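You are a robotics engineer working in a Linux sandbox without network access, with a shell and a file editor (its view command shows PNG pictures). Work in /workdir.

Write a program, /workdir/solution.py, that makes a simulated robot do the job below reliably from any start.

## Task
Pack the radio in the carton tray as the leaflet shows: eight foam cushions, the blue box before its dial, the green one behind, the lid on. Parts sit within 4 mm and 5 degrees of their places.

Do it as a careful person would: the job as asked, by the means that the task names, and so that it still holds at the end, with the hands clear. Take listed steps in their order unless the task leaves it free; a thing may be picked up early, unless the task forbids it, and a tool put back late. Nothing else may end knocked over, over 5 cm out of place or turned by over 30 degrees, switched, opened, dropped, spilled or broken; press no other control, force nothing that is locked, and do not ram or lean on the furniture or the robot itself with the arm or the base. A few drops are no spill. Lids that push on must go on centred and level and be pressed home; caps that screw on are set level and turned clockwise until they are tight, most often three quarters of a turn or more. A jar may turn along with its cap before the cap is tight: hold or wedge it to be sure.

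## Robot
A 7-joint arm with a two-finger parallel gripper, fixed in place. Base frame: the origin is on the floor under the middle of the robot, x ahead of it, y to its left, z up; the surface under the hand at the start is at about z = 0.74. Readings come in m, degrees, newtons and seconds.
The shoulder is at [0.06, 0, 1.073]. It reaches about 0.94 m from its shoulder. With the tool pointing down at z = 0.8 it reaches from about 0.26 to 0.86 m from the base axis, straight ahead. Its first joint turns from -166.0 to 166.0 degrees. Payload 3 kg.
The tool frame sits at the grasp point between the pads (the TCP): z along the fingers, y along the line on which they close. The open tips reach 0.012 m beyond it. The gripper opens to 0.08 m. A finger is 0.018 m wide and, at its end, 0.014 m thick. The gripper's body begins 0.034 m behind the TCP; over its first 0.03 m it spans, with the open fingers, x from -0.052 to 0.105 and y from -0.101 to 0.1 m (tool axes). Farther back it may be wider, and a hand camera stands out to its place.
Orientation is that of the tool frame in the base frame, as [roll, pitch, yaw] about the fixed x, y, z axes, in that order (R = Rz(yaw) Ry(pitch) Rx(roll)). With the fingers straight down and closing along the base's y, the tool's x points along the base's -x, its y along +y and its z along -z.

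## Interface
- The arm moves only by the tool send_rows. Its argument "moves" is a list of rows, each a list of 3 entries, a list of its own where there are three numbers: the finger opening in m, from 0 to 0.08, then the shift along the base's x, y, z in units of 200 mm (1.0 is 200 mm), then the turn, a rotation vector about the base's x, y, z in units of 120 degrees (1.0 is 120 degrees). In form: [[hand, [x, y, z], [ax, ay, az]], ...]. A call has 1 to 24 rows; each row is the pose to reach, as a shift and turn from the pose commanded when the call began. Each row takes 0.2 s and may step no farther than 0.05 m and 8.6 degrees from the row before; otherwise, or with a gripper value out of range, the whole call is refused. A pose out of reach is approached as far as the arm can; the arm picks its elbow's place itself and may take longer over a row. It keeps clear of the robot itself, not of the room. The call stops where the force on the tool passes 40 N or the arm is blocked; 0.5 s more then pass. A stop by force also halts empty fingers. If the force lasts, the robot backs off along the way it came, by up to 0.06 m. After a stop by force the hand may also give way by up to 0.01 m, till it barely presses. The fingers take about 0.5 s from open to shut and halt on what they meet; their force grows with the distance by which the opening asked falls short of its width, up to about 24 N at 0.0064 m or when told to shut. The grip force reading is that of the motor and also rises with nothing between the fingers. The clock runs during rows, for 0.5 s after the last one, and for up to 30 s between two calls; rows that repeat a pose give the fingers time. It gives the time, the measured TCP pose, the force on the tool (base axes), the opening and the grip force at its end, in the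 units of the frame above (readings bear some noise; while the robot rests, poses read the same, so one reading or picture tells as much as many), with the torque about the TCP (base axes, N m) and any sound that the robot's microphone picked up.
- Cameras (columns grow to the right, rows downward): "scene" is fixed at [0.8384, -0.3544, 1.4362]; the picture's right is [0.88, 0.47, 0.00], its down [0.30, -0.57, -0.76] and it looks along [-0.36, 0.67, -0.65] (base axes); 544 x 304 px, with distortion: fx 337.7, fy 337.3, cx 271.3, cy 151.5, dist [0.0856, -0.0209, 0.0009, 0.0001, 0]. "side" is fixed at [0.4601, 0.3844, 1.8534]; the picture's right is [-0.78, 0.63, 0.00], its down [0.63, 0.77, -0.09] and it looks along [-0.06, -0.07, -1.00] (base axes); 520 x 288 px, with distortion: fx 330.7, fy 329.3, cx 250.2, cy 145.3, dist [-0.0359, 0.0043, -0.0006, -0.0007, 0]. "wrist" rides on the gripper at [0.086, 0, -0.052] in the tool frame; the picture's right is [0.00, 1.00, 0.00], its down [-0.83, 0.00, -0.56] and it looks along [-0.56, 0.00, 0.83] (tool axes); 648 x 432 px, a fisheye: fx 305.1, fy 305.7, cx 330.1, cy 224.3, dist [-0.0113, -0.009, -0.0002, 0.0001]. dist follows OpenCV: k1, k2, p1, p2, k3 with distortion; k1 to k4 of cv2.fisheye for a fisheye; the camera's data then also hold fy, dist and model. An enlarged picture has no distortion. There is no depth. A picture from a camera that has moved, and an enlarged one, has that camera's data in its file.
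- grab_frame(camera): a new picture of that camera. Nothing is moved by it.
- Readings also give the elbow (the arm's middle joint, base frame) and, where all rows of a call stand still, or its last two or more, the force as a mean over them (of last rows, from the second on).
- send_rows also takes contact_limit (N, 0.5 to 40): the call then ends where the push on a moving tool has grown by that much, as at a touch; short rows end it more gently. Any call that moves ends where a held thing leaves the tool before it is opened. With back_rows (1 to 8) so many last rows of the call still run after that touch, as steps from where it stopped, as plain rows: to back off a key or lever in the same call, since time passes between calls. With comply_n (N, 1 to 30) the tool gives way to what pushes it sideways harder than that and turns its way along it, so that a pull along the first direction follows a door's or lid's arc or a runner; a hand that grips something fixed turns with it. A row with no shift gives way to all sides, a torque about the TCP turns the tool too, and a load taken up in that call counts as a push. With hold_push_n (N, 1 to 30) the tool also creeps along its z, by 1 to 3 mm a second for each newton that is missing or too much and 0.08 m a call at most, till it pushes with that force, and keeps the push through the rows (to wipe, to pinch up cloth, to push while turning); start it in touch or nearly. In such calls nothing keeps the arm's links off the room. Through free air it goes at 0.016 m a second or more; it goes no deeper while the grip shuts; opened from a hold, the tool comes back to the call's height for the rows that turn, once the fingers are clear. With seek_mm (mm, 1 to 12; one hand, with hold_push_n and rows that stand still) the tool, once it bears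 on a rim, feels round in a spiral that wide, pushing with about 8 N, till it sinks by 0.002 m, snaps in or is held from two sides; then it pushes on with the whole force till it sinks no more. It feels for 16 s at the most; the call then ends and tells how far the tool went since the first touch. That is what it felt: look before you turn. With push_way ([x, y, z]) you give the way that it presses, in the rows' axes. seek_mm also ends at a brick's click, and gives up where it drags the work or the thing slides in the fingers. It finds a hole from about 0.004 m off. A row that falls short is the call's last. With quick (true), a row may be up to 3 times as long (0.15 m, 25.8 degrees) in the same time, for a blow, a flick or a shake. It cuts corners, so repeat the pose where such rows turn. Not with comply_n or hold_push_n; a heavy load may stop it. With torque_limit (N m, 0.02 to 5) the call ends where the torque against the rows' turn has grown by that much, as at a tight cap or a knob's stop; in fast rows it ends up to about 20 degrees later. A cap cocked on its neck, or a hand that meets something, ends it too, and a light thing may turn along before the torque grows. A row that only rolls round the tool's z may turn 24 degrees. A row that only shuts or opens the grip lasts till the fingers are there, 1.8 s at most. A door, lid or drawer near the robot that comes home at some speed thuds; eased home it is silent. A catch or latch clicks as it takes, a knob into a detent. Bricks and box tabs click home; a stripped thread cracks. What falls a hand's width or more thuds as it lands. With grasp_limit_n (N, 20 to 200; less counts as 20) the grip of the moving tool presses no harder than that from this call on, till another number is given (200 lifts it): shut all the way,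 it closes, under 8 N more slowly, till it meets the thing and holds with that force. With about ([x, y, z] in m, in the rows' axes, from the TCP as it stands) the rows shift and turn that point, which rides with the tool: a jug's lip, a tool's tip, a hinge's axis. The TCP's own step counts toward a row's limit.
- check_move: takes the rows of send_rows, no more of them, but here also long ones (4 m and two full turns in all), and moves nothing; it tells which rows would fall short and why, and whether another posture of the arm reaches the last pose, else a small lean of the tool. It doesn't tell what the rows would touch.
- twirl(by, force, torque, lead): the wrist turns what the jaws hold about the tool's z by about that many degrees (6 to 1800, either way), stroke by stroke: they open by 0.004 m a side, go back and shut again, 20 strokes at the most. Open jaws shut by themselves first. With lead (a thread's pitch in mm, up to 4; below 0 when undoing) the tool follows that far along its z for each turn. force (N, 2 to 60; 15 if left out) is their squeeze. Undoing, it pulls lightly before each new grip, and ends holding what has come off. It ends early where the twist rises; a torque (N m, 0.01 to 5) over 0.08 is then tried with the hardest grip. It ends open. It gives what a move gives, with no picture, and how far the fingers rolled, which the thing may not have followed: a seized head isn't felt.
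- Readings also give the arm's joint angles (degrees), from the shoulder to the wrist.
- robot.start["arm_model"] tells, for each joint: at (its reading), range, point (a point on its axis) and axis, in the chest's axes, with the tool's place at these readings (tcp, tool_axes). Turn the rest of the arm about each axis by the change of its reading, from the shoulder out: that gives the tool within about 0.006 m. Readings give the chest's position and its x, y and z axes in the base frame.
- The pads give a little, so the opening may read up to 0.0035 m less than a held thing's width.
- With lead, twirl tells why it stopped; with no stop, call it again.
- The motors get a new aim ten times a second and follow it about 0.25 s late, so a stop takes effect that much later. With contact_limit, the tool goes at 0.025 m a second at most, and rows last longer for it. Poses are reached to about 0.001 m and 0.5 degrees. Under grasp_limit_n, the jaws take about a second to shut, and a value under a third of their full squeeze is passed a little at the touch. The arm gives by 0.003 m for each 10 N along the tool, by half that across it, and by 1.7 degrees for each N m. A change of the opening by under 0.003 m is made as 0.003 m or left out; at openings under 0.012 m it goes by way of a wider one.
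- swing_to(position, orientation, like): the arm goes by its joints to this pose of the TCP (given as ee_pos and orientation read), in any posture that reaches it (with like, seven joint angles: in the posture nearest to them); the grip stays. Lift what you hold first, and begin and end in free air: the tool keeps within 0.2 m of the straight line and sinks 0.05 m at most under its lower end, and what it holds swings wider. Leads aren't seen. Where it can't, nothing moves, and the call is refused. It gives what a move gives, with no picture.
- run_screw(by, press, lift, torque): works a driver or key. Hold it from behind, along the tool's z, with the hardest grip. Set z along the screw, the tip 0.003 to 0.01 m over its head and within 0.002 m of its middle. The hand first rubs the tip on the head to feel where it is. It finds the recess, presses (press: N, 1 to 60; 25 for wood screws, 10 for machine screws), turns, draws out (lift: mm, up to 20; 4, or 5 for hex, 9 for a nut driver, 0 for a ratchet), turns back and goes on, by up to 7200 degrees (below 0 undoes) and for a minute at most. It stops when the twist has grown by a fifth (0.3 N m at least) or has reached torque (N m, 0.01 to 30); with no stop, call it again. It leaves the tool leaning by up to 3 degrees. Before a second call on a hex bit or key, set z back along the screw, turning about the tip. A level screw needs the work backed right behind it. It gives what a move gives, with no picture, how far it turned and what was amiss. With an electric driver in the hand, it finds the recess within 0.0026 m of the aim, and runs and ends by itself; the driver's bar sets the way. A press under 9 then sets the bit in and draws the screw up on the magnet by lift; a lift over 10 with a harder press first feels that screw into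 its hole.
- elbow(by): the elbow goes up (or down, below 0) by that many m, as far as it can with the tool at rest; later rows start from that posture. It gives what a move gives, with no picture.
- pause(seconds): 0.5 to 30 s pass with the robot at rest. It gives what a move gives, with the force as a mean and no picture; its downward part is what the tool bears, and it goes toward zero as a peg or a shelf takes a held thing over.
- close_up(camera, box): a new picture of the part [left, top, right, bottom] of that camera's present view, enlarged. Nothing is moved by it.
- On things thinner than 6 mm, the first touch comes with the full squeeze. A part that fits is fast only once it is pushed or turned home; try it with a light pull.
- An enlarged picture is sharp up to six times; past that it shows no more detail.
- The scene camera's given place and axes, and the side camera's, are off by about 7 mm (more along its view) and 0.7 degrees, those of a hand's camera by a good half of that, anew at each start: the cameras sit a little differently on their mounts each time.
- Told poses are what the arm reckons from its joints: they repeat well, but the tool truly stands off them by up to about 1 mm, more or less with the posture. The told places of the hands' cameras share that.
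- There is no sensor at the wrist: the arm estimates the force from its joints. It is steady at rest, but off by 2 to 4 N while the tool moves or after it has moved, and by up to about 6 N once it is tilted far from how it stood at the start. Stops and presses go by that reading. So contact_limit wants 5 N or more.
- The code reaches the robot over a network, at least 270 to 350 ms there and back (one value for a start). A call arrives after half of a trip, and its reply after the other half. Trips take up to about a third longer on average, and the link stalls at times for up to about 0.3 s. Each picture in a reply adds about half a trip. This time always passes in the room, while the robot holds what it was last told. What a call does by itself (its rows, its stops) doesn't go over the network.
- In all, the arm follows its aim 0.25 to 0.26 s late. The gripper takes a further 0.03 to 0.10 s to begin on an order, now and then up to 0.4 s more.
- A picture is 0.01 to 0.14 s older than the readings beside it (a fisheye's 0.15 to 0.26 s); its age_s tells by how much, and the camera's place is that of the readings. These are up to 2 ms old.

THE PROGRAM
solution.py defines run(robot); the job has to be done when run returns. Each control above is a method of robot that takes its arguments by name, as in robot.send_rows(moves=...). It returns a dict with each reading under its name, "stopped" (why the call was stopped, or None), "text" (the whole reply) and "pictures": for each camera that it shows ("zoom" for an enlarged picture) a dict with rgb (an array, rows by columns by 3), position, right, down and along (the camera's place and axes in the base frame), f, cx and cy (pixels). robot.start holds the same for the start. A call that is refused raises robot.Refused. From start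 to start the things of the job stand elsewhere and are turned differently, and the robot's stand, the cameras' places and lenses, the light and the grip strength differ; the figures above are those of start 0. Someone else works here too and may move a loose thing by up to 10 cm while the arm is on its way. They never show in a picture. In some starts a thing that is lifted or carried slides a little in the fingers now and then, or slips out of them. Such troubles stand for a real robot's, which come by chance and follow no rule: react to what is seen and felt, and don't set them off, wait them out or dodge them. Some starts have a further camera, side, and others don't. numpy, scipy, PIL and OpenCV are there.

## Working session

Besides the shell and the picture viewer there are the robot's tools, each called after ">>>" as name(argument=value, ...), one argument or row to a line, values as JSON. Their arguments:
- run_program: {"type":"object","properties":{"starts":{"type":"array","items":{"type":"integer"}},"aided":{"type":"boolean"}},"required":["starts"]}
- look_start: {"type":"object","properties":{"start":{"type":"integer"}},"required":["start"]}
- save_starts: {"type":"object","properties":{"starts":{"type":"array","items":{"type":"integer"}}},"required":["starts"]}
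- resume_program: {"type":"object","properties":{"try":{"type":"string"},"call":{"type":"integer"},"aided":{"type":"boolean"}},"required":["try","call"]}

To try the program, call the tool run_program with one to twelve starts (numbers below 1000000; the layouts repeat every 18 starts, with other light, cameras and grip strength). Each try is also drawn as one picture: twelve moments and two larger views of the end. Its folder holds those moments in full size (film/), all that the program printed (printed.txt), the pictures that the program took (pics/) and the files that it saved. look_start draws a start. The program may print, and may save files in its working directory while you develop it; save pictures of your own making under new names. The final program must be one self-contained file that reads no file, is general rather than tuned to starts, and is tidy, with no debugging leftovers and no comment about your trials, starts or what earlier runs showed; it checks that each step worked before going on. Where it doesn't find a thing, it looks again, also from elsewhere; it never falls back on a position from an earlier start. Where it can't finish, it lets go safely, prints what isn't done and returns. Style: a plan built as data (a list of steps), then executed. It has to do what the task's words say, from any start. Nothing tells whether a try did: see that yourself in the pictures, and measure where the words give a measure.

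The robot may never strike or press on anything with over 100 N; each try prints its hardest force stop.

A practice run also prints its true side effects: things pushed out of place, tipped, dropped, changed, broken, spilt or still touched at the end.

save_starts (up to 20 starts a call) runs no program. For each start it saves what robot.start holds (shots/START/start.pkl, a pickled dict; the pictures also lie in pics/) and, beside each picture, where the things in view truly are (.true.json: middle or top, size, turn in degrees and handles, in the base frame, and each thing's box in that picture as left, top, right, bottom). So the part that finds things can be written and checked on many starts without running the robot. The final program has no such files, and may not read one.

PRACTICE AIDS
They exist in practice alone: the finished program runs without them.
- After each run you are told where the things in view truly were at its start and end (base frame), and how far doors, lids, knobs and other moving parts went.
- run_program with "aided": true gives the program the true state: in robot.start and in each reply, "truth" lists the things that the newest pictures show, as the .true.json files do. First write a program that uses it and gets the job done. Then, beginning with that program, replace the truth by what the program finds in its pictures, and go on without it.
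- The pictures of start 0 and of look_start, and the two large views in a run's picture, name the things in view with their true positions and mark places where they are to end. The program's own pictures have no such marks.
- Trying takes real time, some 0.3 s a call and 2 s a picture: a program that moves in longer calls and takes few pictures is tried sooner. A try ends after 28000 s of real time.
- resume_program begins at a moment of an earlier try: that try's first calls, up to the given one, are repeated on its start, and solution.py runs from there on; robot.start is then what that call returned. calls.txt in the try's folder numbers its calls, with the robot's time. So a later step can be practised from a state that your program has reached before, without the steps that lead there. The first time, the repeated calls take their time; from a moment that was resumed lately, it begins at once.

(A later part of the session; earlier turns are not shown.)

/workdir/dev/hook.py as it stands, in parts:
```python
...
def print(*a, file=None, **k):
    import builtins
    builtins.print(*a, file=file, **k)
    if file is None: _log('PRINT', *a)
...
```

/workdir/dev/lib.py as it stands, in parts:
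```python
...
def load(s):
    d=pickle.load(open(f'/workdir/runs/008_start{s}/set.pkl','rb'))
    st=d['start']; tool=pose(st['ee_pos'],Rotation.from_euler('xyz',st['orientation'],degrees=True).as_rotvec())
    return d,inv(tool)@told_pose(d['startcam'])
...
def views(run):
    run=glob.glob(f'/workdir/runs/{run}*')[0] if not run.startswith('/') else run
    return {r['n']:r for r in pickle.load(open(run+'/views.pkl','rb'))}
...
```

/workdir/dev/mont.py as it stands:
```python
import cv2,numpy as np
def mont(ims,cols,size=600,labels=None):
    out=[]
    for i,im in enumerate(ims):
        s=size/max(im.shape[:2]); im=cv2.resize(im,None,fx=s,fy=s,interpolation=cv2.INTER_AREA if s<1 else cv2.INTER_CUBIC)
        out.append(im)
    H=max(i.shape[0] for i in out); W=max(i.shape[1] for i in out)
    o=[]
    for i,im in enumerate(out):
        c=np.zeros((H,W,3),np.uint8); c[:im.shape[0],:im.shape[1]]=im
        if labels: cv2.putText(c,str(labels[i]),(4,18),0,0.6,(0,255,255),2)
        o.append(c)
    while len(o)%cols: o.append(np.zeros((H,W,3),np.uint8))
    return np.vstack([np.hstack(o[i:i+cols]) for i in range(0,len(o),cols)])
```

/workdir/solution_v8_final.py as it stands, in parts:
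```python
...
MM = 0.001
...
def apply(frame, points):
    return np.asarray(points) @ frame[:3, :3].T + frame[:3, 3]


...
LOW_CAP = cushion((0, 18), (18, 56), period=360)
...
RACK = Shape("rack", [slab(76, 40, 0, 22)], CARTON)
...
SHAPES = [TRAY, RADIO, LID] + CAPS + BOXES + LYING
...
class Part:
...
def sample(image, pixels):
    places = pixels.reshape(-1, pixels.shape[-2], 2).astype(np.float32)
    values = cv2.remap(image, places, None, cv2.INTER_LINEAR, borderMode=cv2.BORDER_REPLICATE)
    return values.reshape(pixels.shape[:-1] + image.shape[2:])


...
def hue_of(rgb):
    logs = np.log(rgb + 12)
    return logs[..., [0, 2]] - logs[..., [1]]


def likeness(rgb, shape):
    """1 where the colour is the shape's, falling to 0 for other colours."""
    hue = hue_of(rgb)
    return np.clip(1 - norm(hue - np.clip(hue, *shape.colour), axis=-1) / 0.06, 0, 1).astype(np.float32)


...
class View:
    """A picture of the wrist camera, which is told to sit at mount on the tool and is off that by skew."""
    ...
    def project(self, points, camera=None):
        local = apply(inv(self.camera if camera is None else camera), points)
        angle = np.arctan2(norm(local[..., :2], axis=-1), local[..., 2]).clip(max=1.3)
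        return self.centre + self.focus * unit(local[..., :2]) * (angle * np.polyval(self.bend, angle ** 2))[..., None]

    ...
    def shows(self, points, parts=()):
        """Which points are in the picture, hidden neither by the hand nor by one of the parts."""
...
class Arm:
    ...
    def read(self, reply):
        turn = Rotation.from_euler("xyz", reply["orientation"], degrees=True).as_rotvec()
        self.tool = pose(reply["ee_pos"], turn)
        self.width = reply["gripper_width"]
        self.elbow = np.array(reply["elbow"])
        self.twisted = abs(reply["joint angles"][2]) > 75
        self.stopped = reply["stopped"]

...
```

```bash
cd /workdir; cat /tmp/chk.py; echo ------; cat /tmp/pm.py; echo -----; cat /tmp/ends.py; echo ----; cat dev/hook.py; ls dev; ls runs/073_start1313 runs/073_start1313/pics | head -40
```

```text
import pickle,json,glob,sys,os,types
exec(''.join(open(f).read() for f in sorted(glob.glob('/workdir/src/*.py'))))
SH=dict(zip('tray radio lid low high blue green blueflat blueedge greenflat greenedge rack'.split(),SHAPES+[RACK]))
st=pickle.load(open('/workdir/runs/067_start1208/state7.pkl','rb'))
def view(n,w):
    p=json.load(open(f'/workdir/runs/066_start1208/pics/{n:03d}_wrist.json')); p['rgb']=cv2.imread(f'/workdir/runs/066_start1208/pics/{n:03d}_wrist.png')[...,::-1]
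    return View(p,w,st['mount'],st['skew'])
print([n for n,p in st['pack']])
ns=[int(os.path.basename(f)[:3]) for f in sorted(glob.glob('/workdir/runs/066_start1208/pics/*_wrist.png'))]
print([n for n in ns if 250<n<345])
for n in map(int,sys.argv[1:]):
    sc=Scene.__new__(Scene); sc.pack=[Part(SH[k],p.copy()) for k,p in st['pack']]; sc.loose=[]; sc.held=None
    sc.see_group([view(156,.08),view(158,.08)],sc.pack,(CLOSELY,ROUGHLY))
    v=view(n,0.016); sc.arm=types.SimpleNamespace(tool=v.tool,width=0.016); sc.grip_width=0.016; sc.held=Part(RADIO,np.eye(4))
    sc.grip=grip_pose(HOLDS[RADIO][0],0,0); sc.grip=pose(turn=(0,0,0))@sc.grip
    ok=sc.see_held([v]); 
    f=fit_warily([v],sc.pack,[sc.squashed()],(UNMOVED,LEVEL),raised(sc.pack[0].pose,0.03))
    print(n,'held',ok,(inv(sc.grip)[:3,3]/MM).round(1),'pack',round(f.edges,2),f.count,(f.change[:3]/MM).round(1),(f.change[3:6]/DEG).round(1))
------
import sys,glob,os,cv2
sys.path.insert(0,'/workdir/dev')
from mont import mont
run,a,b,out=sys.argv[1],int(sys.argv[2]),int(sys.argv[3]),sys.argv[4]
fs=[f for f in sorted(glob.glob(f'/workdir/runs/{run}/pics/*_wrist.png')) if a<=int(os.path.basename(f)[:3])<=b]
cv2.imwrite(out,mont([cv2.imread(f) for f in fs],int(sys.argv[5]) if len(sys.argv)>5 else 6,int(sys.argv[6]) if len(sys.argv)>6 else 260,[os.path.basename(f)[:3] for f in fs])); print(len(fs))
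-----
import numpy as np
# tray, lows, highs, radio, blue, green, lid : x y yaw
D={
1200:[(492,339,-47),[(507,256,43),(409,359,-47),(476,422,-137),(574,319,133)],[(412,359),(508,257),(478,422),(574,319)],(493,339,133),(538,383,133),(444,294,133),(492,340,133)],
1201:[(539,373,62),[(466,332,-28),(531,457,-118),(613,415,152),(546,289,62)],[(467,333),(614,414),(547,290),(533,457)],(540,373,-118),(482,405,62),(596,342,62),(539,372,61)],
1202:[(512,436,138),[(534,354,48),(429,450,-42),(491,518,-132),(596,422,138)],[(431,450),(535,355),(493,517),(596,422)],(514,436,138),(555,483,138),(469,388,137),(513,435,138)],
1203:[(719,9,-71),[(698,-73,19),(653,61,-71),(740,91,-161),(785,-44,109)],[(700,-73),(740,89),(786,-43),(654,60)],(720,8,-71),(658,-13,-71),(780,30,-71),(719,9,-71)],
1204:[(633,399,-43),[(653,317,47),(550,415,-43),(613,481,-134),(716,383,137)],[(552,415),(654,318),(615,480),(716,383)],(634,399,136),(677,445,136),(588,353,136),(633,399,136)],
1205:[(520,489,-8),[(584,434,82),(444,453,-8),(457,544,-98),(597,526,172)],[(445,455),(585,436),(458,545),(598,526)],(521,490,172),(530,553,-8),(511,426,-8),(521,490,172)],
1206:[(507,378,83),[(453,313,-7),(470,454,-97),(562,443,173),(544,302,83)],[(471,453),(455,313),(561,442),(545,302)],(508,378,83),(571,369,83),(443,385,83),(507,376,83)],
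1207:[(515,425,-25),[(560,354,65),(432,413,-25),(470,496,-115),(598,436,155)],[(560,354),(472,496),(599,436),(433,414)],(516,425,-25),(487,368,-25),(541,483,-25),(516,424,-25)],
1208:[(655,389,-26),[(699,317,64),(571,380,-26),(612,462,-116),(739,399,154)],[(739,400),(614,462),(574,380),(700,317)],(656,390,-26),(627,330,-27),(683,447,-26),(655,389,-26)],
1209:[(474,515,-110),[(406,464,-20),(456,597,-110),(542,565,160),(492,432,70)],[(457,597),(408,465),(542,566),(493,434)],(475,515,70),(534,491,70),(413,537,69),(474,515,69)],
1210:[(581,500,-44),[(600,418,46),(498,516,-44),(561,582,-134),(663,484,136)],[(601,418),(562,581),(663,483),(499,516)],(581,499,-44),(535,453,136),(624,546,136),(580,499,136)],
1211:[(570,312,-25),[(615,241,65),(486,300,-25),(525,383,-115),(654,324,155)],[(616,241),(527,383),(655,323),(489,301)],(571,312,-25),(542,254,-25),(598,369,-25),(571,311,-25)]}
for k,(t,lo,hi,r,b,g,l) in D.items():
    def loc(p,f):
        a=np.radians(f[2]); return np.array([[np.cos(a),np.sin(a)],[-np.sin(a),np.cos(a)]])@(np.array(p[:2])-f[:2])
    e=lambda p,goal: np.linalg.norm(abs(loc(p,t))-goal)
    yaw=max(abs((p[2]-t[2]+45)%90-45) for p in [*lo,r,b,g,l])
    print(k,'low %.1f high %.1f radio %.1f blue %.1f green %.1f lid %.1f yaw %d'%(max(e(p,(71,46)) for p in lo),max(e(p,(71,46)) for p in hi),e(r,(0,0)),e(b,(0,65)),e(g,(0,65)),e(l,(0,0)),yaw),'blue at dial:',loc(b,r)[1]<0)
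----


# ======== development hooks
import time as _time, pickle as _pickle, traceback as _tb, sys as _sys
np.set_printoptions(precision=1, suppress=True, linewidth=200)
_LOG = open('log.txt', 'w'); _S = {'n': 0, 'truth': [], 'calls': 0, 't': 0, 'views': [], 'k': 0}
def _log(*a):
    print(f"[{_S['calls']} {_S['t']:.0f}s]", *a, file=_LOG, flush=True)
_KIND = {'shallow carton tray': 'tray', 'red table radio': 'radio', 'blue lead box': 'blue box', 'green aerial box': 'green box', 'carton lid with a handle': 'lid', 'foam cushion cap': 'cushion'}
_ALL = SHAPES + [RACK]
_NAMES = dict(zip(_ALL, 'tray radio lid low high blue green blueflat blueedge greenflat greenedge rack'.split())); _SH = {v: k for k, v in _NAMES.items()}
_short = _NAMES.get
def _pk(P): return [(_NAMES[p.shape], p.pose.copy()) for p in P]
def _up(L): return [Part(_SH[n], p) for n, p in L]
def _d(a, b):
    e = inv(b) @ a
    return f"{e[:3, 3] / MM}{turn_of(e) / DEG}"
def _vs(part, views):
    L = [x for v in views for x in v.rec['truth'] if _KIND.get(x['name']) == part.shape.name]
    if not L or abs(np.linalg.det(part.pose) - 1) > 1e-3: return ''
    c = apply(part.pose, (0, 0, part.shape.blocks[:, 1, 2].max() / 2))
    x = min(L, key=lambda x: norm(c - x['centre']))
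    return f"vs {(c - x['centre']) / MM} yaw {wrap(yaw_of(part.pose) - x['yaw'] * DEG, np.pi / 2) / DEG:.1f} tilt {lean_of(part.pose) / DEG:.1f}/{x['tilt']}"
class _Robot:
    def __init__(self, robot):
        self._r = robot; self.start = robot.start; self.Refused = robot.Refused
    def __getattr__(self, name):
        def call(**k):
            row = name == 'send_rows' and _S.get('meddle') and _S['meddle'](k)
            if row:
                w = min(_S['packer'].scene.grip_width + 0.012, 0.08); rows = [list(x) for x in k['moves'][:row + 1]]
                for x in rows[-2:]: x[0] = w
                self._r.send_rows(moves=rows); _S['calls'] += 1; k = dict(moves=[[w, [0, 0, 0], [0, 0, 0]]] * 2)
            r = getattr(self._r, name)(**k); _S['calls'] += 1
            if row: r['stopped'] = 'MEDDLE the held thing left the tool'
            pass; _S['t'] = r.get('t', _S['t'])
            if name == 'send_rows' and _S.get('film') and _S['film']():
                f = self._r.grab_frame(camera='wrist'); _S['calls'] += 1; _S.setdefault('frames', []).append((f"{_S['calls']} w{r['gripper_width'] * 1000:.1f} F{np.array(r['contact_force'])}", cv2.imencode('.png', f['pictures']['wrist']['rgb'])[1]))
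            if name == 'elbow' or (name == 'send_rows' and abs(r['joint angles'][2]) > 70): _log(name, 'JOINTS', r['joint angles'], r['elbow'])
            if 'out of reach' in r['text'] and name == 'send_rows': _log('SHORT', r['ee_pos'], [l for l in r['text'].split('\n') if 'out of reach' in l])
            if name == 'grab_frame': _S['truth'] = r.get('truth') or []
            elif r.get('stopped') or 'heard' in r['text'] or 'ound' in r['text']:
                _log('STOP', (r.get('stopped') or '').split(';')[0].replace('the force on the tool changed by as much as was asked','touch').replace('stopped in ',''), np.array(r['ee_pos']) * 1000, 'F', r['contact_force'], 'w', r['gripper_width'], *[l for l in r['text'].split('\n') if 'ound' in l or 'heard' in l])
            return r
        return call
_wrapm0 = Arm.read
def _read(self, reply):
    _wrapm0(self, reply); self.force = np.array(reply['contact_force'])
Arm.read = _read
_view_init = View.__init__
def _vi(self, picture, opening, mount, skew):
    _view_init(self, picture, opening, mount, skew); _S['n'] += 1; self.n = _S['n']; sc = _S.get('scene')
    self.rec = dict(n=self.n, call=_S['calls'], pic={k: v for k, v in picture.items() if k != 'rgb'}, png=cv2.imencode('.png', picture['rgb'])[1], opening=opening, mount=mount, skew=skew, truth=_S['truth'], fits=[], standing=_pk(sc.standing()) if sc else [], who=_sys._getframe(3).f_code.co_name)
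    _S['views'].append(self.rec)
View.__init__ = _vi
def _noting(name, skip):
    old = globals()[name]
    def new(views, parts, others, spread, *frame):
        f = old(views, parts, others, spread, *frame); fr = _sys._getframe(1)
        while fr.f_code.co_name.startswith('<'): fr = fr.f_back
        who = fr.f_code.co_name
        if who not in skip and views:
            parts = parts if isinstance(parts, list) else [parts]
            for v in views: v.rec['fits'].append(dict(who=who, parts=_pk(parts), others=_pk(others), spread=spread, frame=frame, found=_pk(f.parts), score=f.score, views=[v.n for v in views]))
            _log(f"  v{'+'.join(str(v.n) for v in views)} {who} {_short(f.parts[0].shape)}x{len(parts)} {f.score:.2f}/{f.count} moved", _d(f.parts[0].pose, parts[0].pose) if not frame else f"{f.change[:3] / MM}{f.change[3:6] / DEG}", _vs(f.parts[0], views))
        return f
    globals()[name] = new
_noting('fit', ('recognise', 'calibrate', 'fit_warily', 'find_pack')); _noting('recognise', ('discover', 'find_fallen')); _noting('fit_warily', ())
def _wrapm(cls, name, after, before=None):
    if not hasattr(cls, name): return
    old = getattr(cls, name)
    def new(self, *a, **k):
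        if before: before(self, *a)
        r = old(self, *a, **k)
        if after: after(self, r, *a)
        return r
    setattr(cls, name, new)
_wrapm(Scene, 'discover', lambda s, r, *a: _log('discover', len(s.loose), [(_short(p.shape), (p.middle * 1000).round().astype(int).tolist(), round(lean_of(p.pose) / DEG)) for p in s.loose[-2:]], 'missing', dict(s.missing())))
_wrapm(Scene, 'begin', lambda s, r: _log('skew', s.skew[:3, 3] / MM, turn_of(s.skew) / DEG))
_wrapm(Arm, 'set_fingers', lambda s, r, o: o or _log(f'fingers {o * 1000:.0f} -> {s.width * 1000:.1f} F {s.force}'))
_wrapm(Packer, 'choose', lambda s, r, part, seat, o: part in s.scene.loose and _log('CHOOSE', _short(part.shape), seat.place, r and (r.hold.tips, f"head {wrist_turn(part.pose @ r.stance @ r.grip) / DEG:.0f} pitch {np.arcsin(r.grip[2, 0]) / DEG:.0f}")))
_wrapm(Packer, 'is_seated', lambda s, r, seat, views: r or _log('SEATED False', _short(seat.shape), seat.place))
_wrapm(Packer, 'lower', lambda s, r, seat, hold: _log('lower', r, _d(s.arm.tool @ inv(s.scene.grip), s.seat_pose(seat, hold.offset)), s.arm.force))
for _m in ('drag', 'push'): _wrapm(Packer, _m, lambda s, r, p, o: _log('DRAGGED to', r, p.middle * 1000, f'lean {lean_of(s.arm.aim) / DEG:.0f}'), lambda s, p, o: _log('DRAGGED from', _short(p.shape), p.middle * 1000, f'tilt {lean_of(p.pose) / DEG:.0f}'))
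_wrapm(Packer, 'transfer', None, lambda s, p, c, new: _log('TRANSFER', _short(p.shape), (p.middle * 1000).round(), '->', _short(new.shape), f"lean {lean_of(p.pose @ c.stance @ c.grip) / DEG:.0f} head {wrist_turn(p.pose @ c.stance @ c.grip) / DEG:.0f}"))
_wrapm(Packer, 'set_down', None, lambda s, place: _log('SETDOWN', place[:3, 3] * 1000, f"lean {lean_of(place @ s.scene.grip) / DEG:.0f} head {wrist_turn(place @ s.scene.grip) / DEG:.0f}"))
_wrapm(Scene, 'find_pack', lambda s, r: _log('FINDPACK', s.pack[0].middle * 1000))
_wrapm(Packer, 'push_home', None, lambda s, p, seat: _log('PUSHHOME', seat.place[3], [round(d / MM, 1) for d, w in s.proud_sides(p, seat)], f'error {s.seat_error(p, seat):.1f}'))
def _err(s, r, *a):
    if _sys._getframe(2).f_code.co_name in ('lower', 'hook_on'): _log('  err', (s.tool[:3, 3] - a[-1][:3, 3]) / MM, turn_of(s.tool @ inv(a[-1])) / DEG, 'F', s.force)
_wrapm(Arm, 'move', _err)
def _near(s, r, place, *g):
    _log('NEAR', (place * 1000).round(), [(x['name'][:6], (np.array(x['centre']) * 1000).round().astype(int).tolist(), x['tilt']) for x in _S['truth'] if norm(np.array(x['centre'][:2]) - place[:2]) < 0.13 and 'board' not in x['name']])
_wrapm(Scene, 'search_round', _near)
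_wrapm(Scene, 'look', lambda s, r: _S.update(scene=s))
_SEATS = {st.arguments[0]: n for n, st in enumerate(PLAN) if st.arguments}
def _save(packer, name):
    sc = packer.scene; _S['k'] += 1
    _pickle.dump(dict(call=_S['calls'], mount=sc.mount, skew=sc.skew, loose=_pk(sc.loose), pack=_pk(sc.pack), racks={_NAMES[k]: v.pose for k, v in sc.racks.items()}, vacated=_pk(sc.places), dial=packer.dial_known, arm={k: v for k, v in vars(sc.arm).items() if k != 'robot'}, seated=[(_SEATS[s], sc.pack.index(p)) for s, p in packer.seated.items()]), open(f"state{_S['k']}.pkl", 'wb'))
    _log('STEP', _S['k'], name)
def _restore(packer, st):
    sc = packer.scene
    sc.mount, sc.skew, sc.loose, sc.pack, sc.racks, sc.places, packer.dial_known = st['mount'], st['skew'], _up(st['loose']), _up(st['pack']), {_SH[k]: Part(RACK, v) for k, v in st['racks'].items()}, _up(st['vacated']), st['dial']
    vars(sc.arm).update(st['arm']); sc.places = sc.places + [Part(p.shape, levelled(p.pose, BOARD_Z)) for p in sc.loose if len(sc.places) < 12]; packer.seated = {PLAN[n].arguments[0]: sc.pack[i] for n, i in st['seated']}
_wrapm(Packer, '__init__', lambda s, r, *a: (_S.update(packer=s), _S.get('resume') and (_restore(s, _S['resume']), _S.get('review') and s.review())))
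def _wrap_step(step):
    def action(packer, *a):
        _save(packer, step.name)
        if 'tuck' in step.name: _log('TUCK', [(seat.place[3], [round(d / MM, 1) for d, w in packer.proud_sides(packer.seated[seat], seat)]) for seat in packer.proud_seats()])
        if step.name == _S.get('until'): raise Trouble('dev stop')
        _S['step'] = step.name
        return _S.get('override', {}).get(step.name, step.action)(packer, *a)
    return step._replace(action=action)
PLAN = [_wrap_step(step) for step in PLAN]
def _score(robot):
    T = {}
    for cam in ('scene', 'wrist'):
        for x in robot.grab_frame(camera=cam).get('truth') or []: T[x['name'], tuple(np.round(x['centre'], 3))] = x
    T = list(T.values()); tray = [x for x in T if 'tray' in x['name']]
    if not tray: return
    tray = tray[0]; F = inv(upright(*tray['centre'][:2], 0, tray['yaw'] * DEG)); out = {}
    for x in T:
        n = _KIND.get(x['name']); c = apply(F, x['centre']) / MM
        if n in (None, 'tray'): continue
        if n == 'cushion': n = 'low' if c[2] < 800 else 'high'
        g = {'low': (71, 46, 771.7), 'high': (71, 46, 842), 'radio': (0, 0, 815), 'blue box': (0, 65, 803.7), 'green box': (0, 65, 803.7), 'lid': (0, 0, 872)}[n]
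        out.setdefault(n[:5], []).append(f"{norm(abs(c) - g):.1f}" + ('' if n == 'high' else f"/{abs(wrap(x['yaw'] - tray['yaw'], 90)):.0f}") + (f"T{x['tilt']}" if abs(wrap(x['tilt'], 90)) > 1 else ''))
    _log('SCORE', *[k + ' ' + ','.join(v) for k, v in out.items()])
def _dropper(chance, seed=0):
    st = dict(held=None, steps=set())
    def meddle(k):
        sc = _S['packer'].scene
        if 'rng' not in st: st['rng'] = np.random.default_rng(int(abs(sc.arm.tool[:3, 3]).sum() * 1e5) + seed)
        if sc.held is None or not sc.arm.loaded: return 0
        if sc.held is not st['held']:
            st.update(held=sc.held, n=0, go=_S['step'] not in st['steps'] and st['rng'].random() < chance.get(_S['step'].split()[0], 0), when=st['rng'].choice([2, 3])); st['steps'].add(_S['step'])
        st['n'] += 1
        if st['go'] and st['n'] == st['when']: return int(st['rng'].integers(1, max(len(k['moves']), 2)))
    return meddle
_run = run
def print(*a, file=None, **k):
    import builtins
    builtins.print(*a, file=file, **k)
    if file is None: _log('PRINT', *a)
def run(robot):
    t = _time.time()
    try:
        r = _Robot(robot)
        if robot.start['t'] > 1:
            _S['resume'] = min((_pickle.load(open(f, 'rb')) for f in ([RESUME] if isinstance(RESUME, str) else RESUME)), key=lambda st: norm(st['arm']['tool'][:3, 3] - robot.start['ee_pos'])); r.start = dict(robot.start, **r.grab_frame(camera='wrist'))
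        _run(r)
    except Exception: _tb.print_exc(file=_LOG); print(_tb.format_exc()[-300:])
    try: _score(robot)
    except Exception: _tb.print_exc(file=_LOG)
    _log('END real', round(_time.time() - t), 'cpu', round(_time.process_time()))
    _pickle.dump(_S.get('frames', []), open('frames.pkl', 'wb'))
    _pickle.dump(_S['views'], open('views.pkl', 'wb'))
cases.pkl
col.py
dial.py
ev.sh
frames.py
geo.py
held.py
held2.py
hook.py
hook_v1.py
leaf.py
lib.py
lid.py
m2.py
measure.py
mini.py
mkcases.py
mont.py
odd.sh
par.pkl
par2.pkl
part.sh
probe.py
rel.py
show.py
showset.py
skew0.pkl
skew15.pkl
skew19.pkl
skew2.pkl
skew22.pkl
skew7.pkl
slides.py
state.py
sum.sh
t1.py
t10.py
t11.py
t12.py
t13.py
t14.py
t15.py
t16.py
t17.py
t18.py
t19.py
t2.py
t20.py
t21.py
t22.py
t23.py
t24.py
t25.py
t26.py
t27.py
t28.py
t29.py
t3.py
t30.py
t4.py
t5.py
t6.py
t7.py
t8.py
t9.py
truthcheck.py
x1.py
x2.py
runs/073_start1313:
calls.txt
film
film.png
pics
printed.txt
solution.py

runs/073_start1313/pics:
000_scene.json
000_scene.png
000_side.json
000_side.png
000_wrist.json
000_wrist.png
003_wrist.json
003_wrist.png
006_wrist.json
006_wrist.png
008_wrist.json
008_wrist.png
011_wrist.json
011_wrist.png
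013_wrist.json
013_wrist.png
016_wrist.json
016_wrist.png
019_wrist.json
019_wrist.png
022_wrist.json
022_wrist.png
026_wrist.json
026_wrist.png
029_wrist.json
029_wrist.png
031_wrist.json
031_wrist.png
034_wrist.json
034_wrist.png
036_wrist.json
```

```bash
cd /workdir; ls runs/073_start1313/pics/*_wrist.png | sed 's/.*\///; s/_wrist.png//' | tr '\n' ' '; cat dev/col.py; ls shots | tr '\n' ' '; ls runs | wc -l; du -sh runs shots; df -h . | tail -1; nproc
```

```text
000 003 006 008 011 013 016 019 022 026 029 031 034 036 040 043 046 048 051 055 064 072 075 077 080 083 086 088 091 093 096 098 102 104 106 109 111 113 116 119 127 136 139 141 143 147 149 151 154 156 158 160 164 166 168 171 173 175 177 181 183 185 187 190 192 194 197 200 202 204 206 209 211 214 216 218 221 223 225 227 230 233 235 237 239 241 244 247 249 251 253 256 258 260 263 265 267 270 272 274 276 279 281 283 286 288 290 292 295 297 299 302 304 import sys,json; sys.path.insert(0,'dev')
from geo import *; from mont import *
out={}
ims=[]
def truth(s):
    t={}
    for c in ('scene','wrist','side'):
        try: L=json.load(open(f'shots/{s}/pics/000_{c}.true.json'))['things']
        except FileNotFoundError: continue
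        for x in L: t[(x['name'],tuple(x['centre']))]=x
    return list(t.values())
for s in range(36):
    d=pickle.load(open(f'shots/{s}/start.pkl','rb')); pic=d['pictures']['wrist']; C=told(pic)
    if s>=18: print(s,list(d['pictures']),[(x['centre'],x['yaw']) for x in truth(s) if 'tray' in x['name']],[(x['centre'],x['yaw']) for x in truth(s-18) if 'tray' in x['name']],pic['f'],pic['cx'],pic['rgb'].shape)
    ims.append(pic['rgb'][...,::-1])
    for x in truth(s):
        n=x['name']; c=np.array(x['centre']); T=flat(c[0],c[1],0,np.radians(x['yaw']))
        P={'shallow carton tray':[0,0,.743],'foam cushion cap':[0,0,.805],'red table radio':[0.055,0.0,.839],'blue lead box':[0,0,.871],'green aerial box':[0,0,.871],'carton lid with a handle':[0.08,0,.775],'board for foam cushions':[0.,0.1,.749]}.get(n)
        if P is None or (n.startswith('foam') and x['tilt']==0): continue
        L=[(n,P)]+([('table',[0,0.12,.74]),('table',[0,-0.12,.74])] if 'tray' in n else [])
        for n,P in L:
            u=proj(pic,C,mv(T,np.array([P])))[0]
            if 5<u[1]<300 and np.hypot(u[0]-330,u[1]-224)<290:
                v=pic['rgb'][int(u[1])-1:int(u[1])+2,int(u[0])-1:int(u[0])+2].reshape(-1,3).mean(0)
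                l=np.log(v+12); out.setdefault(n,[]).append([l[0]-l[1],l[2]-l[1],v.max()])
for n,v in out.items(): print(n,len(v),np.round(np.percentile(v,[3,15,50,85,97],axis=0).T,2).tolist())
cv2.imwrite('v/a.png',mont(ims,6,320,list(range(36))))
0 1 10 11 12 13 14 15 16 17 18 19 2 20 21 22 23 24 25 26 27 28 29 3 30 31 32 33 34 35 4 5 6 7 8 9 215
13G	runs
93M	shots
/dev/vda        252G   15G   67G  18% /
2
```

View /workdir/runs/073_start1313/pics/141_wrist.png

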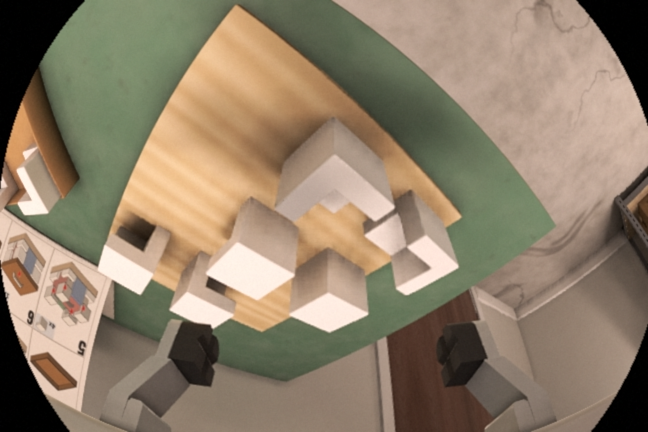

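```bash
cd /workdir; cat > /tmp/hue1.py <<'E'
import glob,cv2,numpy as np
exec(''.join(open(f).read() for f in sorted(glob.glob('/workdir/src/*.py'))))
im=cv2.imread('/workdir/runs/073_start1313/pics/141_wrist.png')[...,::-1].astype(np.float32)
for n,(x,y) in dict(top1=(255,265),top2=(330,305),side=(310,160),side2=(360,160),top3=(437,260),top4=(125,270),finger=(130,385),finger2=(520,385),pad=(190,350),body=(90,420)).items():
    v=im[y-2:y+3,x-2:x+3].reshape(-1,3).mean(0); print(n,v.round(),hue_of(v).round(3),likeness(v,LOW_CAP).round(2))
E
python3 /tmp/hue1.py; python3 /tmp/pm.py 073_start1313 0 140 /workdir/v/a.png 8 200
```

```text
top1 [254. 241. 229.] [ 0.051 -0.048] 1.0
top2 [255. 236. 226.] [ 0.071 -0.044] 0.99
side [161. 136. 115.] [ 0.158 -0.154] 0.0
side2 [174. 153. 137.] [ 0.116 -0.103] 0.23
top3 [255. 231. 220.] [ 0.091 -0.049] 0.64
top4 [255. 242. 231.] [ 0.048 -0.046] 1.0
finger [153. 139. 124.] [ 0.083 -0.107] 0.75
finger2 [138. 123. 111.] [ 0.11  -0.094] 0.33
pad [46. 40. 34.] [ 0.117 -0.118] 0.16
body [147. 130. 109.] [ 0.116 -0.16 ] 0.0
43
```

View /workdir/v/a.png

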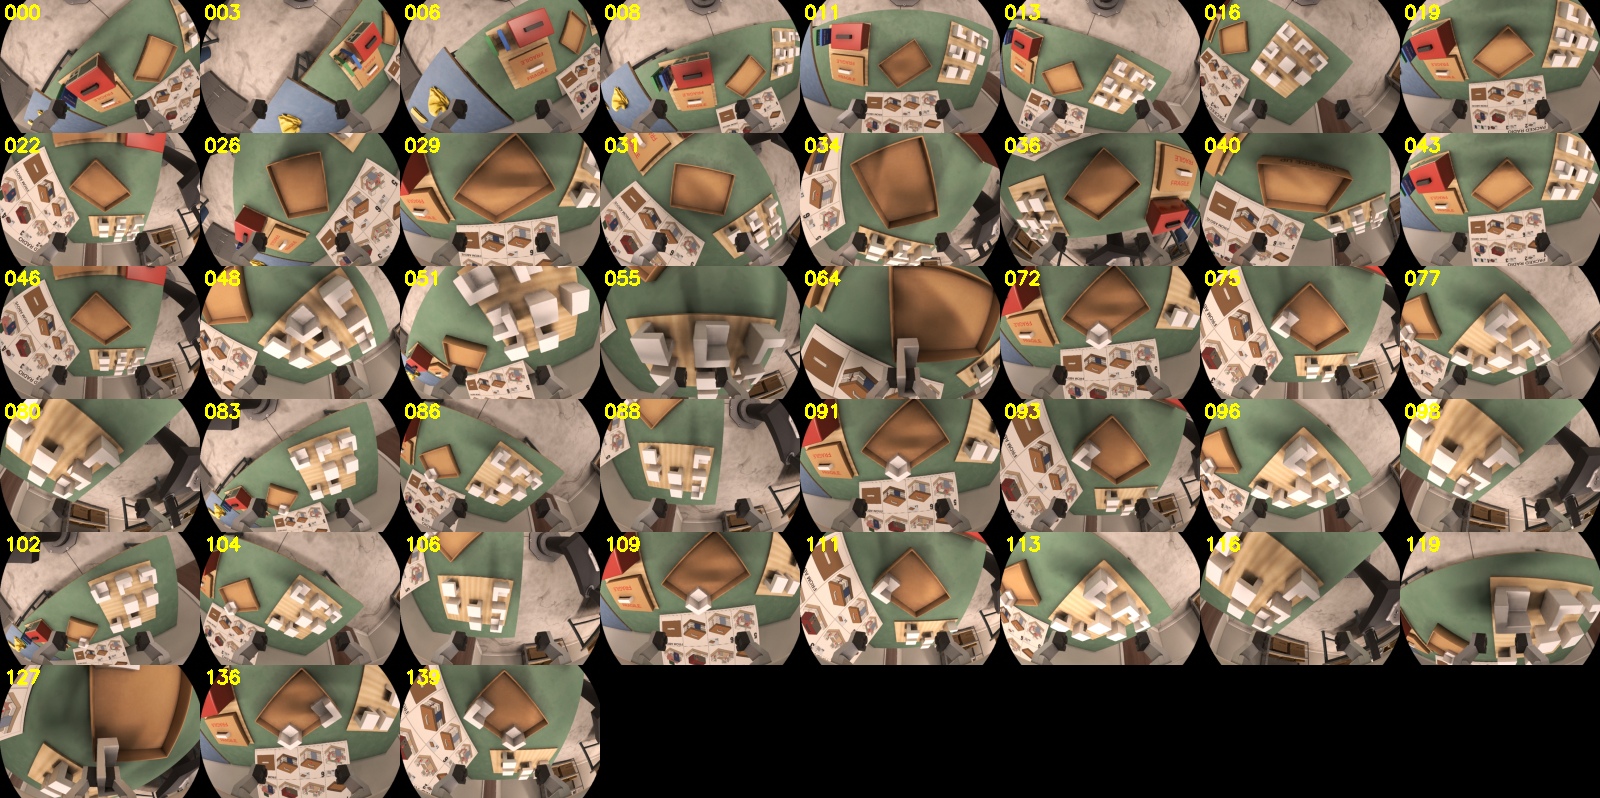

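```bash
cd /workdir; cat > /tmp/hue2.py <<'E'
import glob,cv2,numpy as np,json,re,os
exec(''.join(open(f).read() for f in sorted(glob.glob('/workdir/src/*.py'))))
seen={}
for d in sorted(glob.glob('runs/*_start*')):
    s=int(d.split('start')[1])
    if os.path.exists(d+'/pics/000_wrist.png') and s not in seen and os.path.exists(d+'/pics/003_wrist.png'): seen[s]=d
ims=[];rows=[]
for s,d in sorted(seen.items()):
    im=cv2.imread(d+'/pics/000_wrist.png')[...,::-1].astype(np.float32)
    j=json.load(open(d+'/pics/000_wrist.json'))
    ims.append((s,im,j))
print(len(ims),set(im.shape for _,im,_ in ims))
print(ims[0][2])
print(np.percentile([[j['f'],j['cx'],j['cy']] for _,_,j in ims],[0,50,100],axis=0))
same=[im for _,im,_ in ims if im.shape==ims[0][1].shape]
m=np.median(same,axis=0); sd=np.std([hue_of(cv2.GaussianBlur(i,None,1.5)) for i in same],axis=0).mean(-1)
cv2.imwrite('v/a.png',np.hstack([m[...,::-1],np.dstack([sd*1500]*3)]))
E
python3 /tmp/hue2.py
```

```text
119 {(432, 648, 3)}
{'position': [0.3082, 0.3674, 1.1032], 'right': [-0.0012, 1.0, -0.0026], 'down': [0.8268, 0.0024, 0.5625], 'along': [0.5625, -0.0014, -0.8268], 'f': 305.1, 'cx': 330.1, 'cy': 224.3, 'fy': 305.7, 'dist': [-0.0113, -0.009, -0.0002, 0.0001], 'model': 'fisheye', 'age_s': 0.175}
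[[305.1 330.1 224.3]
 [305.1 330.1 224.3]
 [305.1 330.1 224.3]][ WARN:0@3.960] global loadsave.cpp:1063 imwrite_ Unsupported depth image for selected encoder is fallbacked to CV_8U.
```

View /workdir/v/a.png

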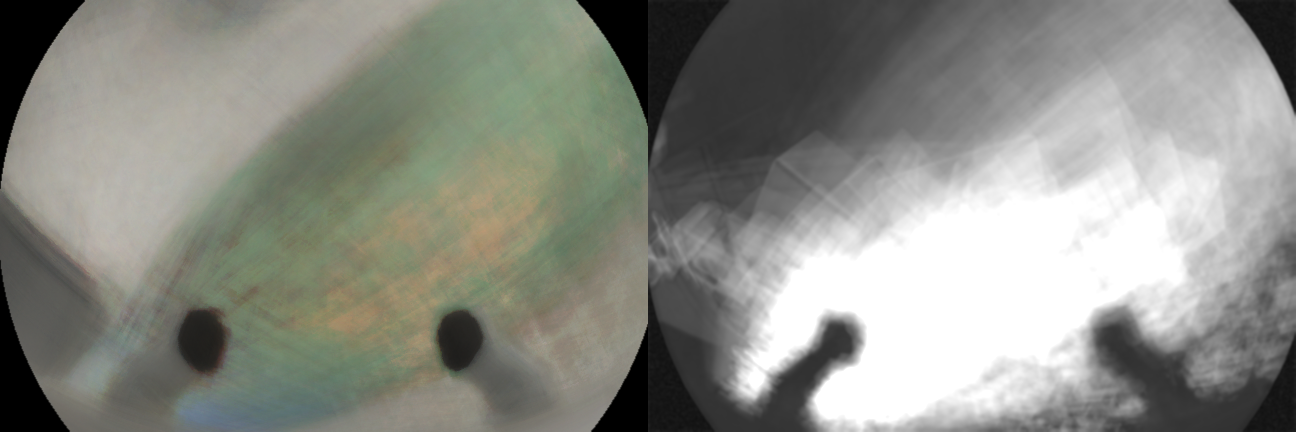

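```bash
cd /workdir; cat > /tmp/hue3.py <<'E'
import glob,cv2,numpy as np,json,re,os,pickle
exec(''.join(open(f).read() for f in sorted(glob.glob('/workdir/src/*.py'))))
np.set_printoptions(precision=3,suppress=True,linewidth=200)
seen={}
for d in sorted(glob.glob('runs/*_start*')):
    s=int(d.split('start')[1])
    if os.path.exists(d+'/pics/000_wrist.png') and s not in seen and os.path.exists(d+'/pics/003_wrist.png'): seen[s]=d
st=pickle.load(open('/workdir/runs/067_start1208/state7.pkl','rb'))
mount=st['mount']
def view(f,w=0.08):
    p=json.load(open(f[:-3]+'json')); p['rgb']=cv2.imread(f)[...,::-1]
    return View(p,w,mount,np.eye(4))
pts=np.array([(11,s*(40+y),z) for s in (-1,1) for y,z in [(12,-14),(14,-17),(16,-20),(18,-23),(20,-26),(22,-29),(24,-32)]])*MM
ims=[];R=[]
for s,d in sorted(seen.items()):
    v=view(d+'/pics/000_wrist.png')
    px=v.project(apply(v.tool,pts))
    c=sample(v.rgb,px); h=np.median(hue_of(c),axis=0); R.append([s,*h,np.median(c)])
    im=v.rgb[280:,80:580,::-1].astype(np.uint8).copy()
    for x,y in px: cv2.circle(im,(int(x-80),int(y-280)),1,(0,0,255),-1)
    ims.append(im)
R=np.array(R); print(np.percentile(R[:,1:],[0,2,10,25,50,75,90,98,100],axis=0).T)
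print(R[np.argsort(-np.hypot(R[:,1]-np.median(R[:,1]),R[:,2]-np.median(R[:,2])))[:12]])
o=np.argsort(R[:,1]); sel=list(o[:6])+list(o[-6:])
cv2.imwrite('v/a.png',np.vstack([np.hstack([ims[i] for i in sel[k:k+3]]) for k in range(0,12,3)]))
for s in (1313,1306,1200):
    H=[]
    for f in sorted(glob.glob(seen[s]+'/pics/*_wrist.png'))[:19]:
        v=view(f); H.append(np.median(hue_of(sample(v.rgb,v.project(apply(v.tool,pts)))),axis=0))
    print(s,np.array(H).T)
E
python3 /tmp/hue3.py
```

```text
[[ -0.081  -0.068  -0.045  -0.027  -0.006   0.019   0.032   0.057   0.109]
 [ -0.123  -0.111  -0.084  -0.07   -0.041  -0.019  -0.002   0.037   0.051]
 [ 55.389  67.615  75.52   89.025 104.243 117.251 137.073 164.19  180.688]]
[[1313.       0.109   -0.084  108.547]
 [1109.      -0.033    0.051  110.876]
 [  39.      -0.048    0.039  153.983]
 [1103.       0.032   -0.121  111.22 ]
 [   6.      -0.018   -0.123  116.613]
 [  56.      -0.012    0.04   111.718]
 [  65.       0.061   -0.087  125.734]
 [  62.      -0.014    0.035   99.943]
 [  47.      -0.081   -0.032  108.379]
 [  22.      -0.023    0.033  180.688]
 [  28.       0.018   -0.113  102.251]
 [1306.      -0.045    0.023   95.758]]
1313 [[ 0.109  0.119  0.114  0.112  0.111  0.108  0.105  0.111  0.136  0.108  0.091  0.109  0.145  0.116  0.178  0.11   0.132  0.094  0.112]
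 [-0.084 -0.086 -0.083 -0.071 -0.067 -0.071 -0.075 -0.084 -0.109 -0.104 -0.11  -0.056 -0.103 -0.119 -0.121 -0.087 -0.106 -0.108 -0.102]]
1306 [[-0.045 -0.028 -0.111 -0.114 -0.03  -0.027 -0.035 -0.035  0.061 -0.038 -0.03  -0.014  0.006 -0.008 -0.029 -0.035  0.099 -0.016 -0.046]
 [ 0.023 -0.013  0.099  0.028 -0.006  0.016 -0.015 -0.003 -0.043 -0.023 -0.024 -0.005 -0.041 -0.069 -0.034 -0.007 -0.059 -0.032 -0.004]]
1200 [[ 0.032  0.026  0.031  0.029  0.03   0.033  0.036  0.031  0.046  0.028  0.022  0.024  0.021  0.02   0.038  0.037  0.038  0.022  0.033]
 [-0.077 -0.074 -0.083 -0.072 -0.068 -0.069 -0.075 -0.066 -0.093 -0.096 -0.094 -0.062 -0.09  -0.096 -0.085 -0.066 -0.09  -0.093 -0.092]]
```

View /workdir/v/a.png

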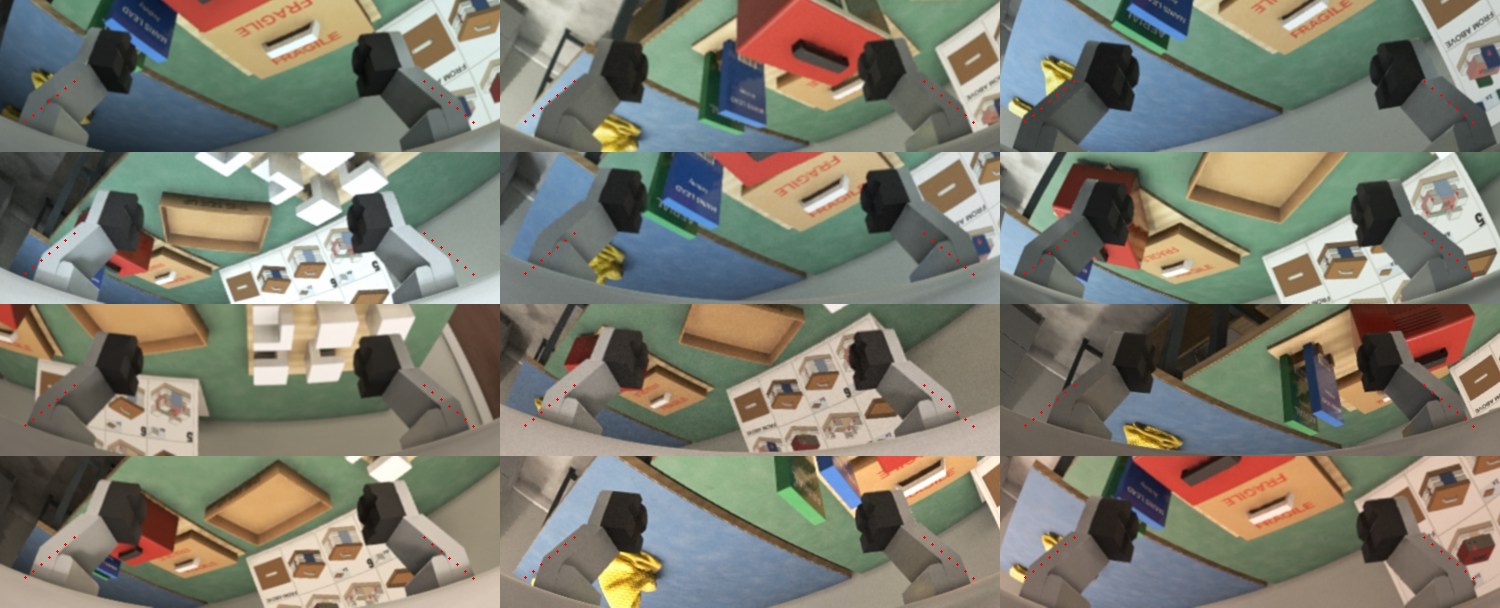

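>>> save_starts(
  starts=[2000,2001,2002,2003,2004,2005,2006,2007,2008,2009,2010,2011,2012,2013,2014,2015,2016,2017,2018,2019],
)

```text
shots/2000: start.pkl, pics/000_scene.true.json, pics/000_wrist.true.json, pics/000_side.true.json
shots/2001: start.pkl, pics/000_scene.true.json, pics/000_wrist.true.json, pics/000_side.true.json
shots/2002: start.pkl, pics/000_scene.true.json, pics/000_wrist.true.json, pics/000_side.true.json
shots/2003: start.pkl, pics/000_scene.true.json, pics/000_wrist.true.json, pics/000_side.true.json
shots/2004: start.pkl, pics/000_scene.true.json, pics/000_wrist.true.json, pics/000_side.true.json
shots/2005: start.pkl, pics/000_scene.true.json, pics/000_wrist.true.json, pics/000_side.true.json
shots/2006: start.pkl, pics/000_scene.true.json, pics/000_wrist.true.json, pics/000_side.true.json
shots/2007: start.pkl, pics/000_scene.true.json, pics/000_wrist.true.json, pics/000_side.true.json
shots/2008: start.pkl, pics/000_scene.true.json, pics/000_wrist.true.json, pics/000_side.true.json
shots/2009: start.pkl, pics/000_scene.true.json, pics/000_wrist.true.json, pics/000_side.true.json
shots/2010: start.pkl, pics/000_scene.true.json, pics/000_wrist.true.json, pics/000_side.true.json
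shots/2011: start.pkl, pics/000_scene.true.json, pics/000_wrist.true.json, pics/000_side.true.json
shots/2012: start.pkl, pics/000_scene.true.json, pics/000_wrist.true.json, pics/000_side.true.json
shots/2013: start.pkl, pics/000_scene.true.json, pics/000_wrist.true.json, pics/000_side.true.json
shots/2014: start.pkl, pics/000_scene.true.json, pics/000_wrist.true.json, pics/000_side.true.json
shots/2015: start.pkl, pics/000_scene.true.json, pics/000_wrist.true.json, pics/000_side.true.json
shots/2016: start.pkl, pics/000_scene.true.json, pics/000_wrist.true.json, pics/000_side.true.json
shots/2017: start.pkl, pics/000_scene.true.json, pics/000_wrist.true.json, pics/000_side.true.json
shots/2018: start.pkl, pics/000_scene.true.json, pics/000_wrist.true.json, pics/000_side.true.json
shots/2019: start.pkl, pics/000_scene.true.json, pics/000_wrist.true.json, pics/000_side.true.json
```

```bash
cd /workdir; cat > /tmp/hue4.py <<'E'
import glob,cv2,numpy as np,json,re,os,pickle
exec(''.join(open(f).read() for f in sorted(glob.glob('/workdir/src/*.py'))))
np.set_printoptions(precision=3,suppress=True,linewidth=200)
seen={}
for d in sorted(glob.glob('runs/*_start*')):
    s=int(d.split('start')[1])
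    if os.path.exists(d+'/pics/000_wrist.png') and s not in seen and os.path.exists(d+'/pics/003_wrist.png'): seen[s]=d
st=pickle.load(open('/workdir/runs/067_start1208/state7.pkl','rb'))
mount=st['mount']
def view(f,w=0.08):
    p=json.load(open(f[:-3]+'json')); p['rgb']=cv2.imread(f)[...,::-1]
    return View(p,w,mount,np.eye(4))
V=[view(d+'/pics/000_wrist.png') for s,d in sorted(seen.items())]
for side in (-1,1):
    ys,zs=np.arange(0,34,2),np.arange(-8,-36,-2)
    pts=np.array([(11,side*(40+y),z) for z in zs for y in ys])*MM
    C=np.array([sample(v.rgb,v.project(apply(v.tool,pts))) for v in V])
    H=hue_of(C); ref=np.median(H,axis=1,keepdims=True)
    miss=((norm(H-ref,axis=-1)>0.07)|(C.mean(-1)<0.55*np.median(C,axis=(1,2))[:,None])).mean(0).reshape(len(zs),-1)
    print('   ',ys); 
    for z,r in zip(zs,miss): print('%3d'%z,(r*100).astype(int))
E
python3 /tmp/hue4.py
```

```text
    [ 0  2  4  6  8 10 12 14 16 18 20 22 24 26 28 30 32]
 -8 [89 77 57 39 21 20 30 47 59 68 73 73 72 68 63 63 58]
-10 [78 57 43 21 12 10 20 38 51 63 73 75 74 68 64 65 58]
-12 [58 41 21 12  5  5 11 26 41 57 63 78 75 74 68 68 61]
-14 [45 22 11  5  4  0  5 15 30 45 59 66 76 74 68 66 59]
-16 [37 20  8  5  0  0  0  8 20 33 51 63 70 75 72 66 60]
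-18 [42 21  6  1  0  0  0  2 10 25 41 54 62 72 67 63 57]
-20 [51 27 10  3  0  0  2  0  5 13 30 42 56 63 66 64 58]
-22 [66 37 20  5  2  1  1  1  1  7 23 36 51 61 63 63 58]
-24 [74 51 28 11  6  1  0  0  1  4 15 31 47 54 63 64 59]
-26 [76 54 37 21 10  5  3  0  0  2 15 26 47 55 62 61 57]
-28 [74 54 31 23 13  4  3  0  0  2 11 28 41 52 63 59 57]
-30 [55 42 26 10 10  6  4  0  1  2 10 25 38 46 52 50 47]
-32 [36 24 13  7  5  5  3  1  0  1  6 12 23 27 31 30 27]
-34 [23 10  8  5  5  1  0  0  0  1  3  7  9 13 14 14 12]
    [ 0  2  4  6  8 10 12 14 16 18 20 22 24 26 28 30 32]
 -8 [93 78 63 40 30 15 15 17 26 29 27 27 26 24 21 19 21]
-10 [80 63 42 30 21  9  9  9 14 18 21 21 26 20 16 13 17]
-12 [66 46 31 19  9  5  3  6  7 13 13 15 14 14 13 15 15]
-14 [39 31 18  8  3  3  0  2  3  4  7  6  6 14 15 14 18]
-16 [31 19 11  7  3  1  1  2  4  4  4  5  9 14 15 21 20]
-18 [26 14  8  5  4  4  4  0  0  1  0  7  9 10 16 17 21]
-20 [22 16 10  9  6  4  4  4  4  4  4  5  9 12 16 15 19]
-22 [19 16 14 10 11  8  6  2  2  0  1  5 13 17 17 17 21]
-24 [18 21 19 15 10  5  4  5  2  1  1  7  9 12  9 13 16]
-26 [21 25 18 11  7  4  3  3  1  0  0  4  6  9 11 12 15]
-28 [16 21 21 10  7  5  0  0  2  0  0  4  5  5  8  9 10]
-30 [10 16 11 11  6  2  2  1  0  0  0  1  2  5  5  5  8]
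-32 [ 8 10 11  7  6  2  1  3  1  0  0  0  0  2  5  2  4]
-34 [5 5 5 6 5 1 1 0 0 0 0 0 1 0 2 0 2]
```

```bash
cd /workdir; cat > /tmp/hue5.py <<'E'
import glob,cv2,numpy as np,json,re,os,pickle
exec(''.join(open(f).read() for f in sorted(glob.glob('/workdir/src_v8/*.py'))))
SH=dict(zip('tray radio lid low high blue green blueflat blueedge greenflat greenedge rack'.split(),SHAPES+[RACK]))
mount=pickle.load(open('/workdir/runs/067_start1208/state7.pkl','rb'))['mount']
pts=np.array([(11,s*y,z) for s in (-1,1) for y,z in np.linspace((50,-14),(56,-28),8)])*MM
def view(f,w=0.08):
    p=json.load(open(f[:-3]+'json')); p['rgb']=cv2.imread(f)[...,::-1]
    return View(p,w,mount,np.eye(4))
best={}
for f in sorted(glob.glob('runs/*/views.pkl')):
    s=int(f.split('start')[1].split('/')[0])
    if os.path.exists(f[:-9]+'pics/003_wrist.png') and (s not in best or os.path.getsize(f)>0.8*os.path.getsize(best[s])): best[s]=f
print(len(best))
out={}
for s,f in sorted(best.items()):
    v0=view(f[:-9]+'pics/000_wrist.png'); grey=sample(v0.rgb,v0.project(apply(v0.tool,pts)))
    recs=pickle.load(open(f,'rb')); S=[]; G=[]
    for k,r in enumerate(recs):
        fits=[x for x in r['fits'] if x['who'] in('inspect','is_seated','pick') and x['score']>0.5]
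        if not fits and k>6: continue
        try:
            v=View(dict(r['pic'],rgb=cv2.imdecode(r['png'],1)),r['opening'],r['mount'],r['skew'])
            if k<=6: G.append(sample(v.rgb,v.project(apply(v.tool,pts))))
            for x in fits[-1:]:
                P=[Part(SH[n],p) for n,p in x['found']]; O=[Part(SH[n],p) for n,p in x['others']]
                skin=apply(P[0].pose,P[0].shape.skin); c=sample(v.rgb,v.project(skin))[v.shows(skin,P+O)]
                if len(c)>3: S.append((P[0].shape.name,x['who'],c))
        except Exception as e: print(s,e); break
    out[s]=(grey,G,S)
pickle.dump(out,open('/tmp/hues.pkl','wb'))
E
time python3 /tmp/hue5.py
```

```text
90
17 'cushion that opens upward'
20 'cushion that opens upward'
21 'cushion that opens upward'
23 'cushion that opens upward'
real	4m58.736s
user	4m48.328s
sys	0m5.818s
```

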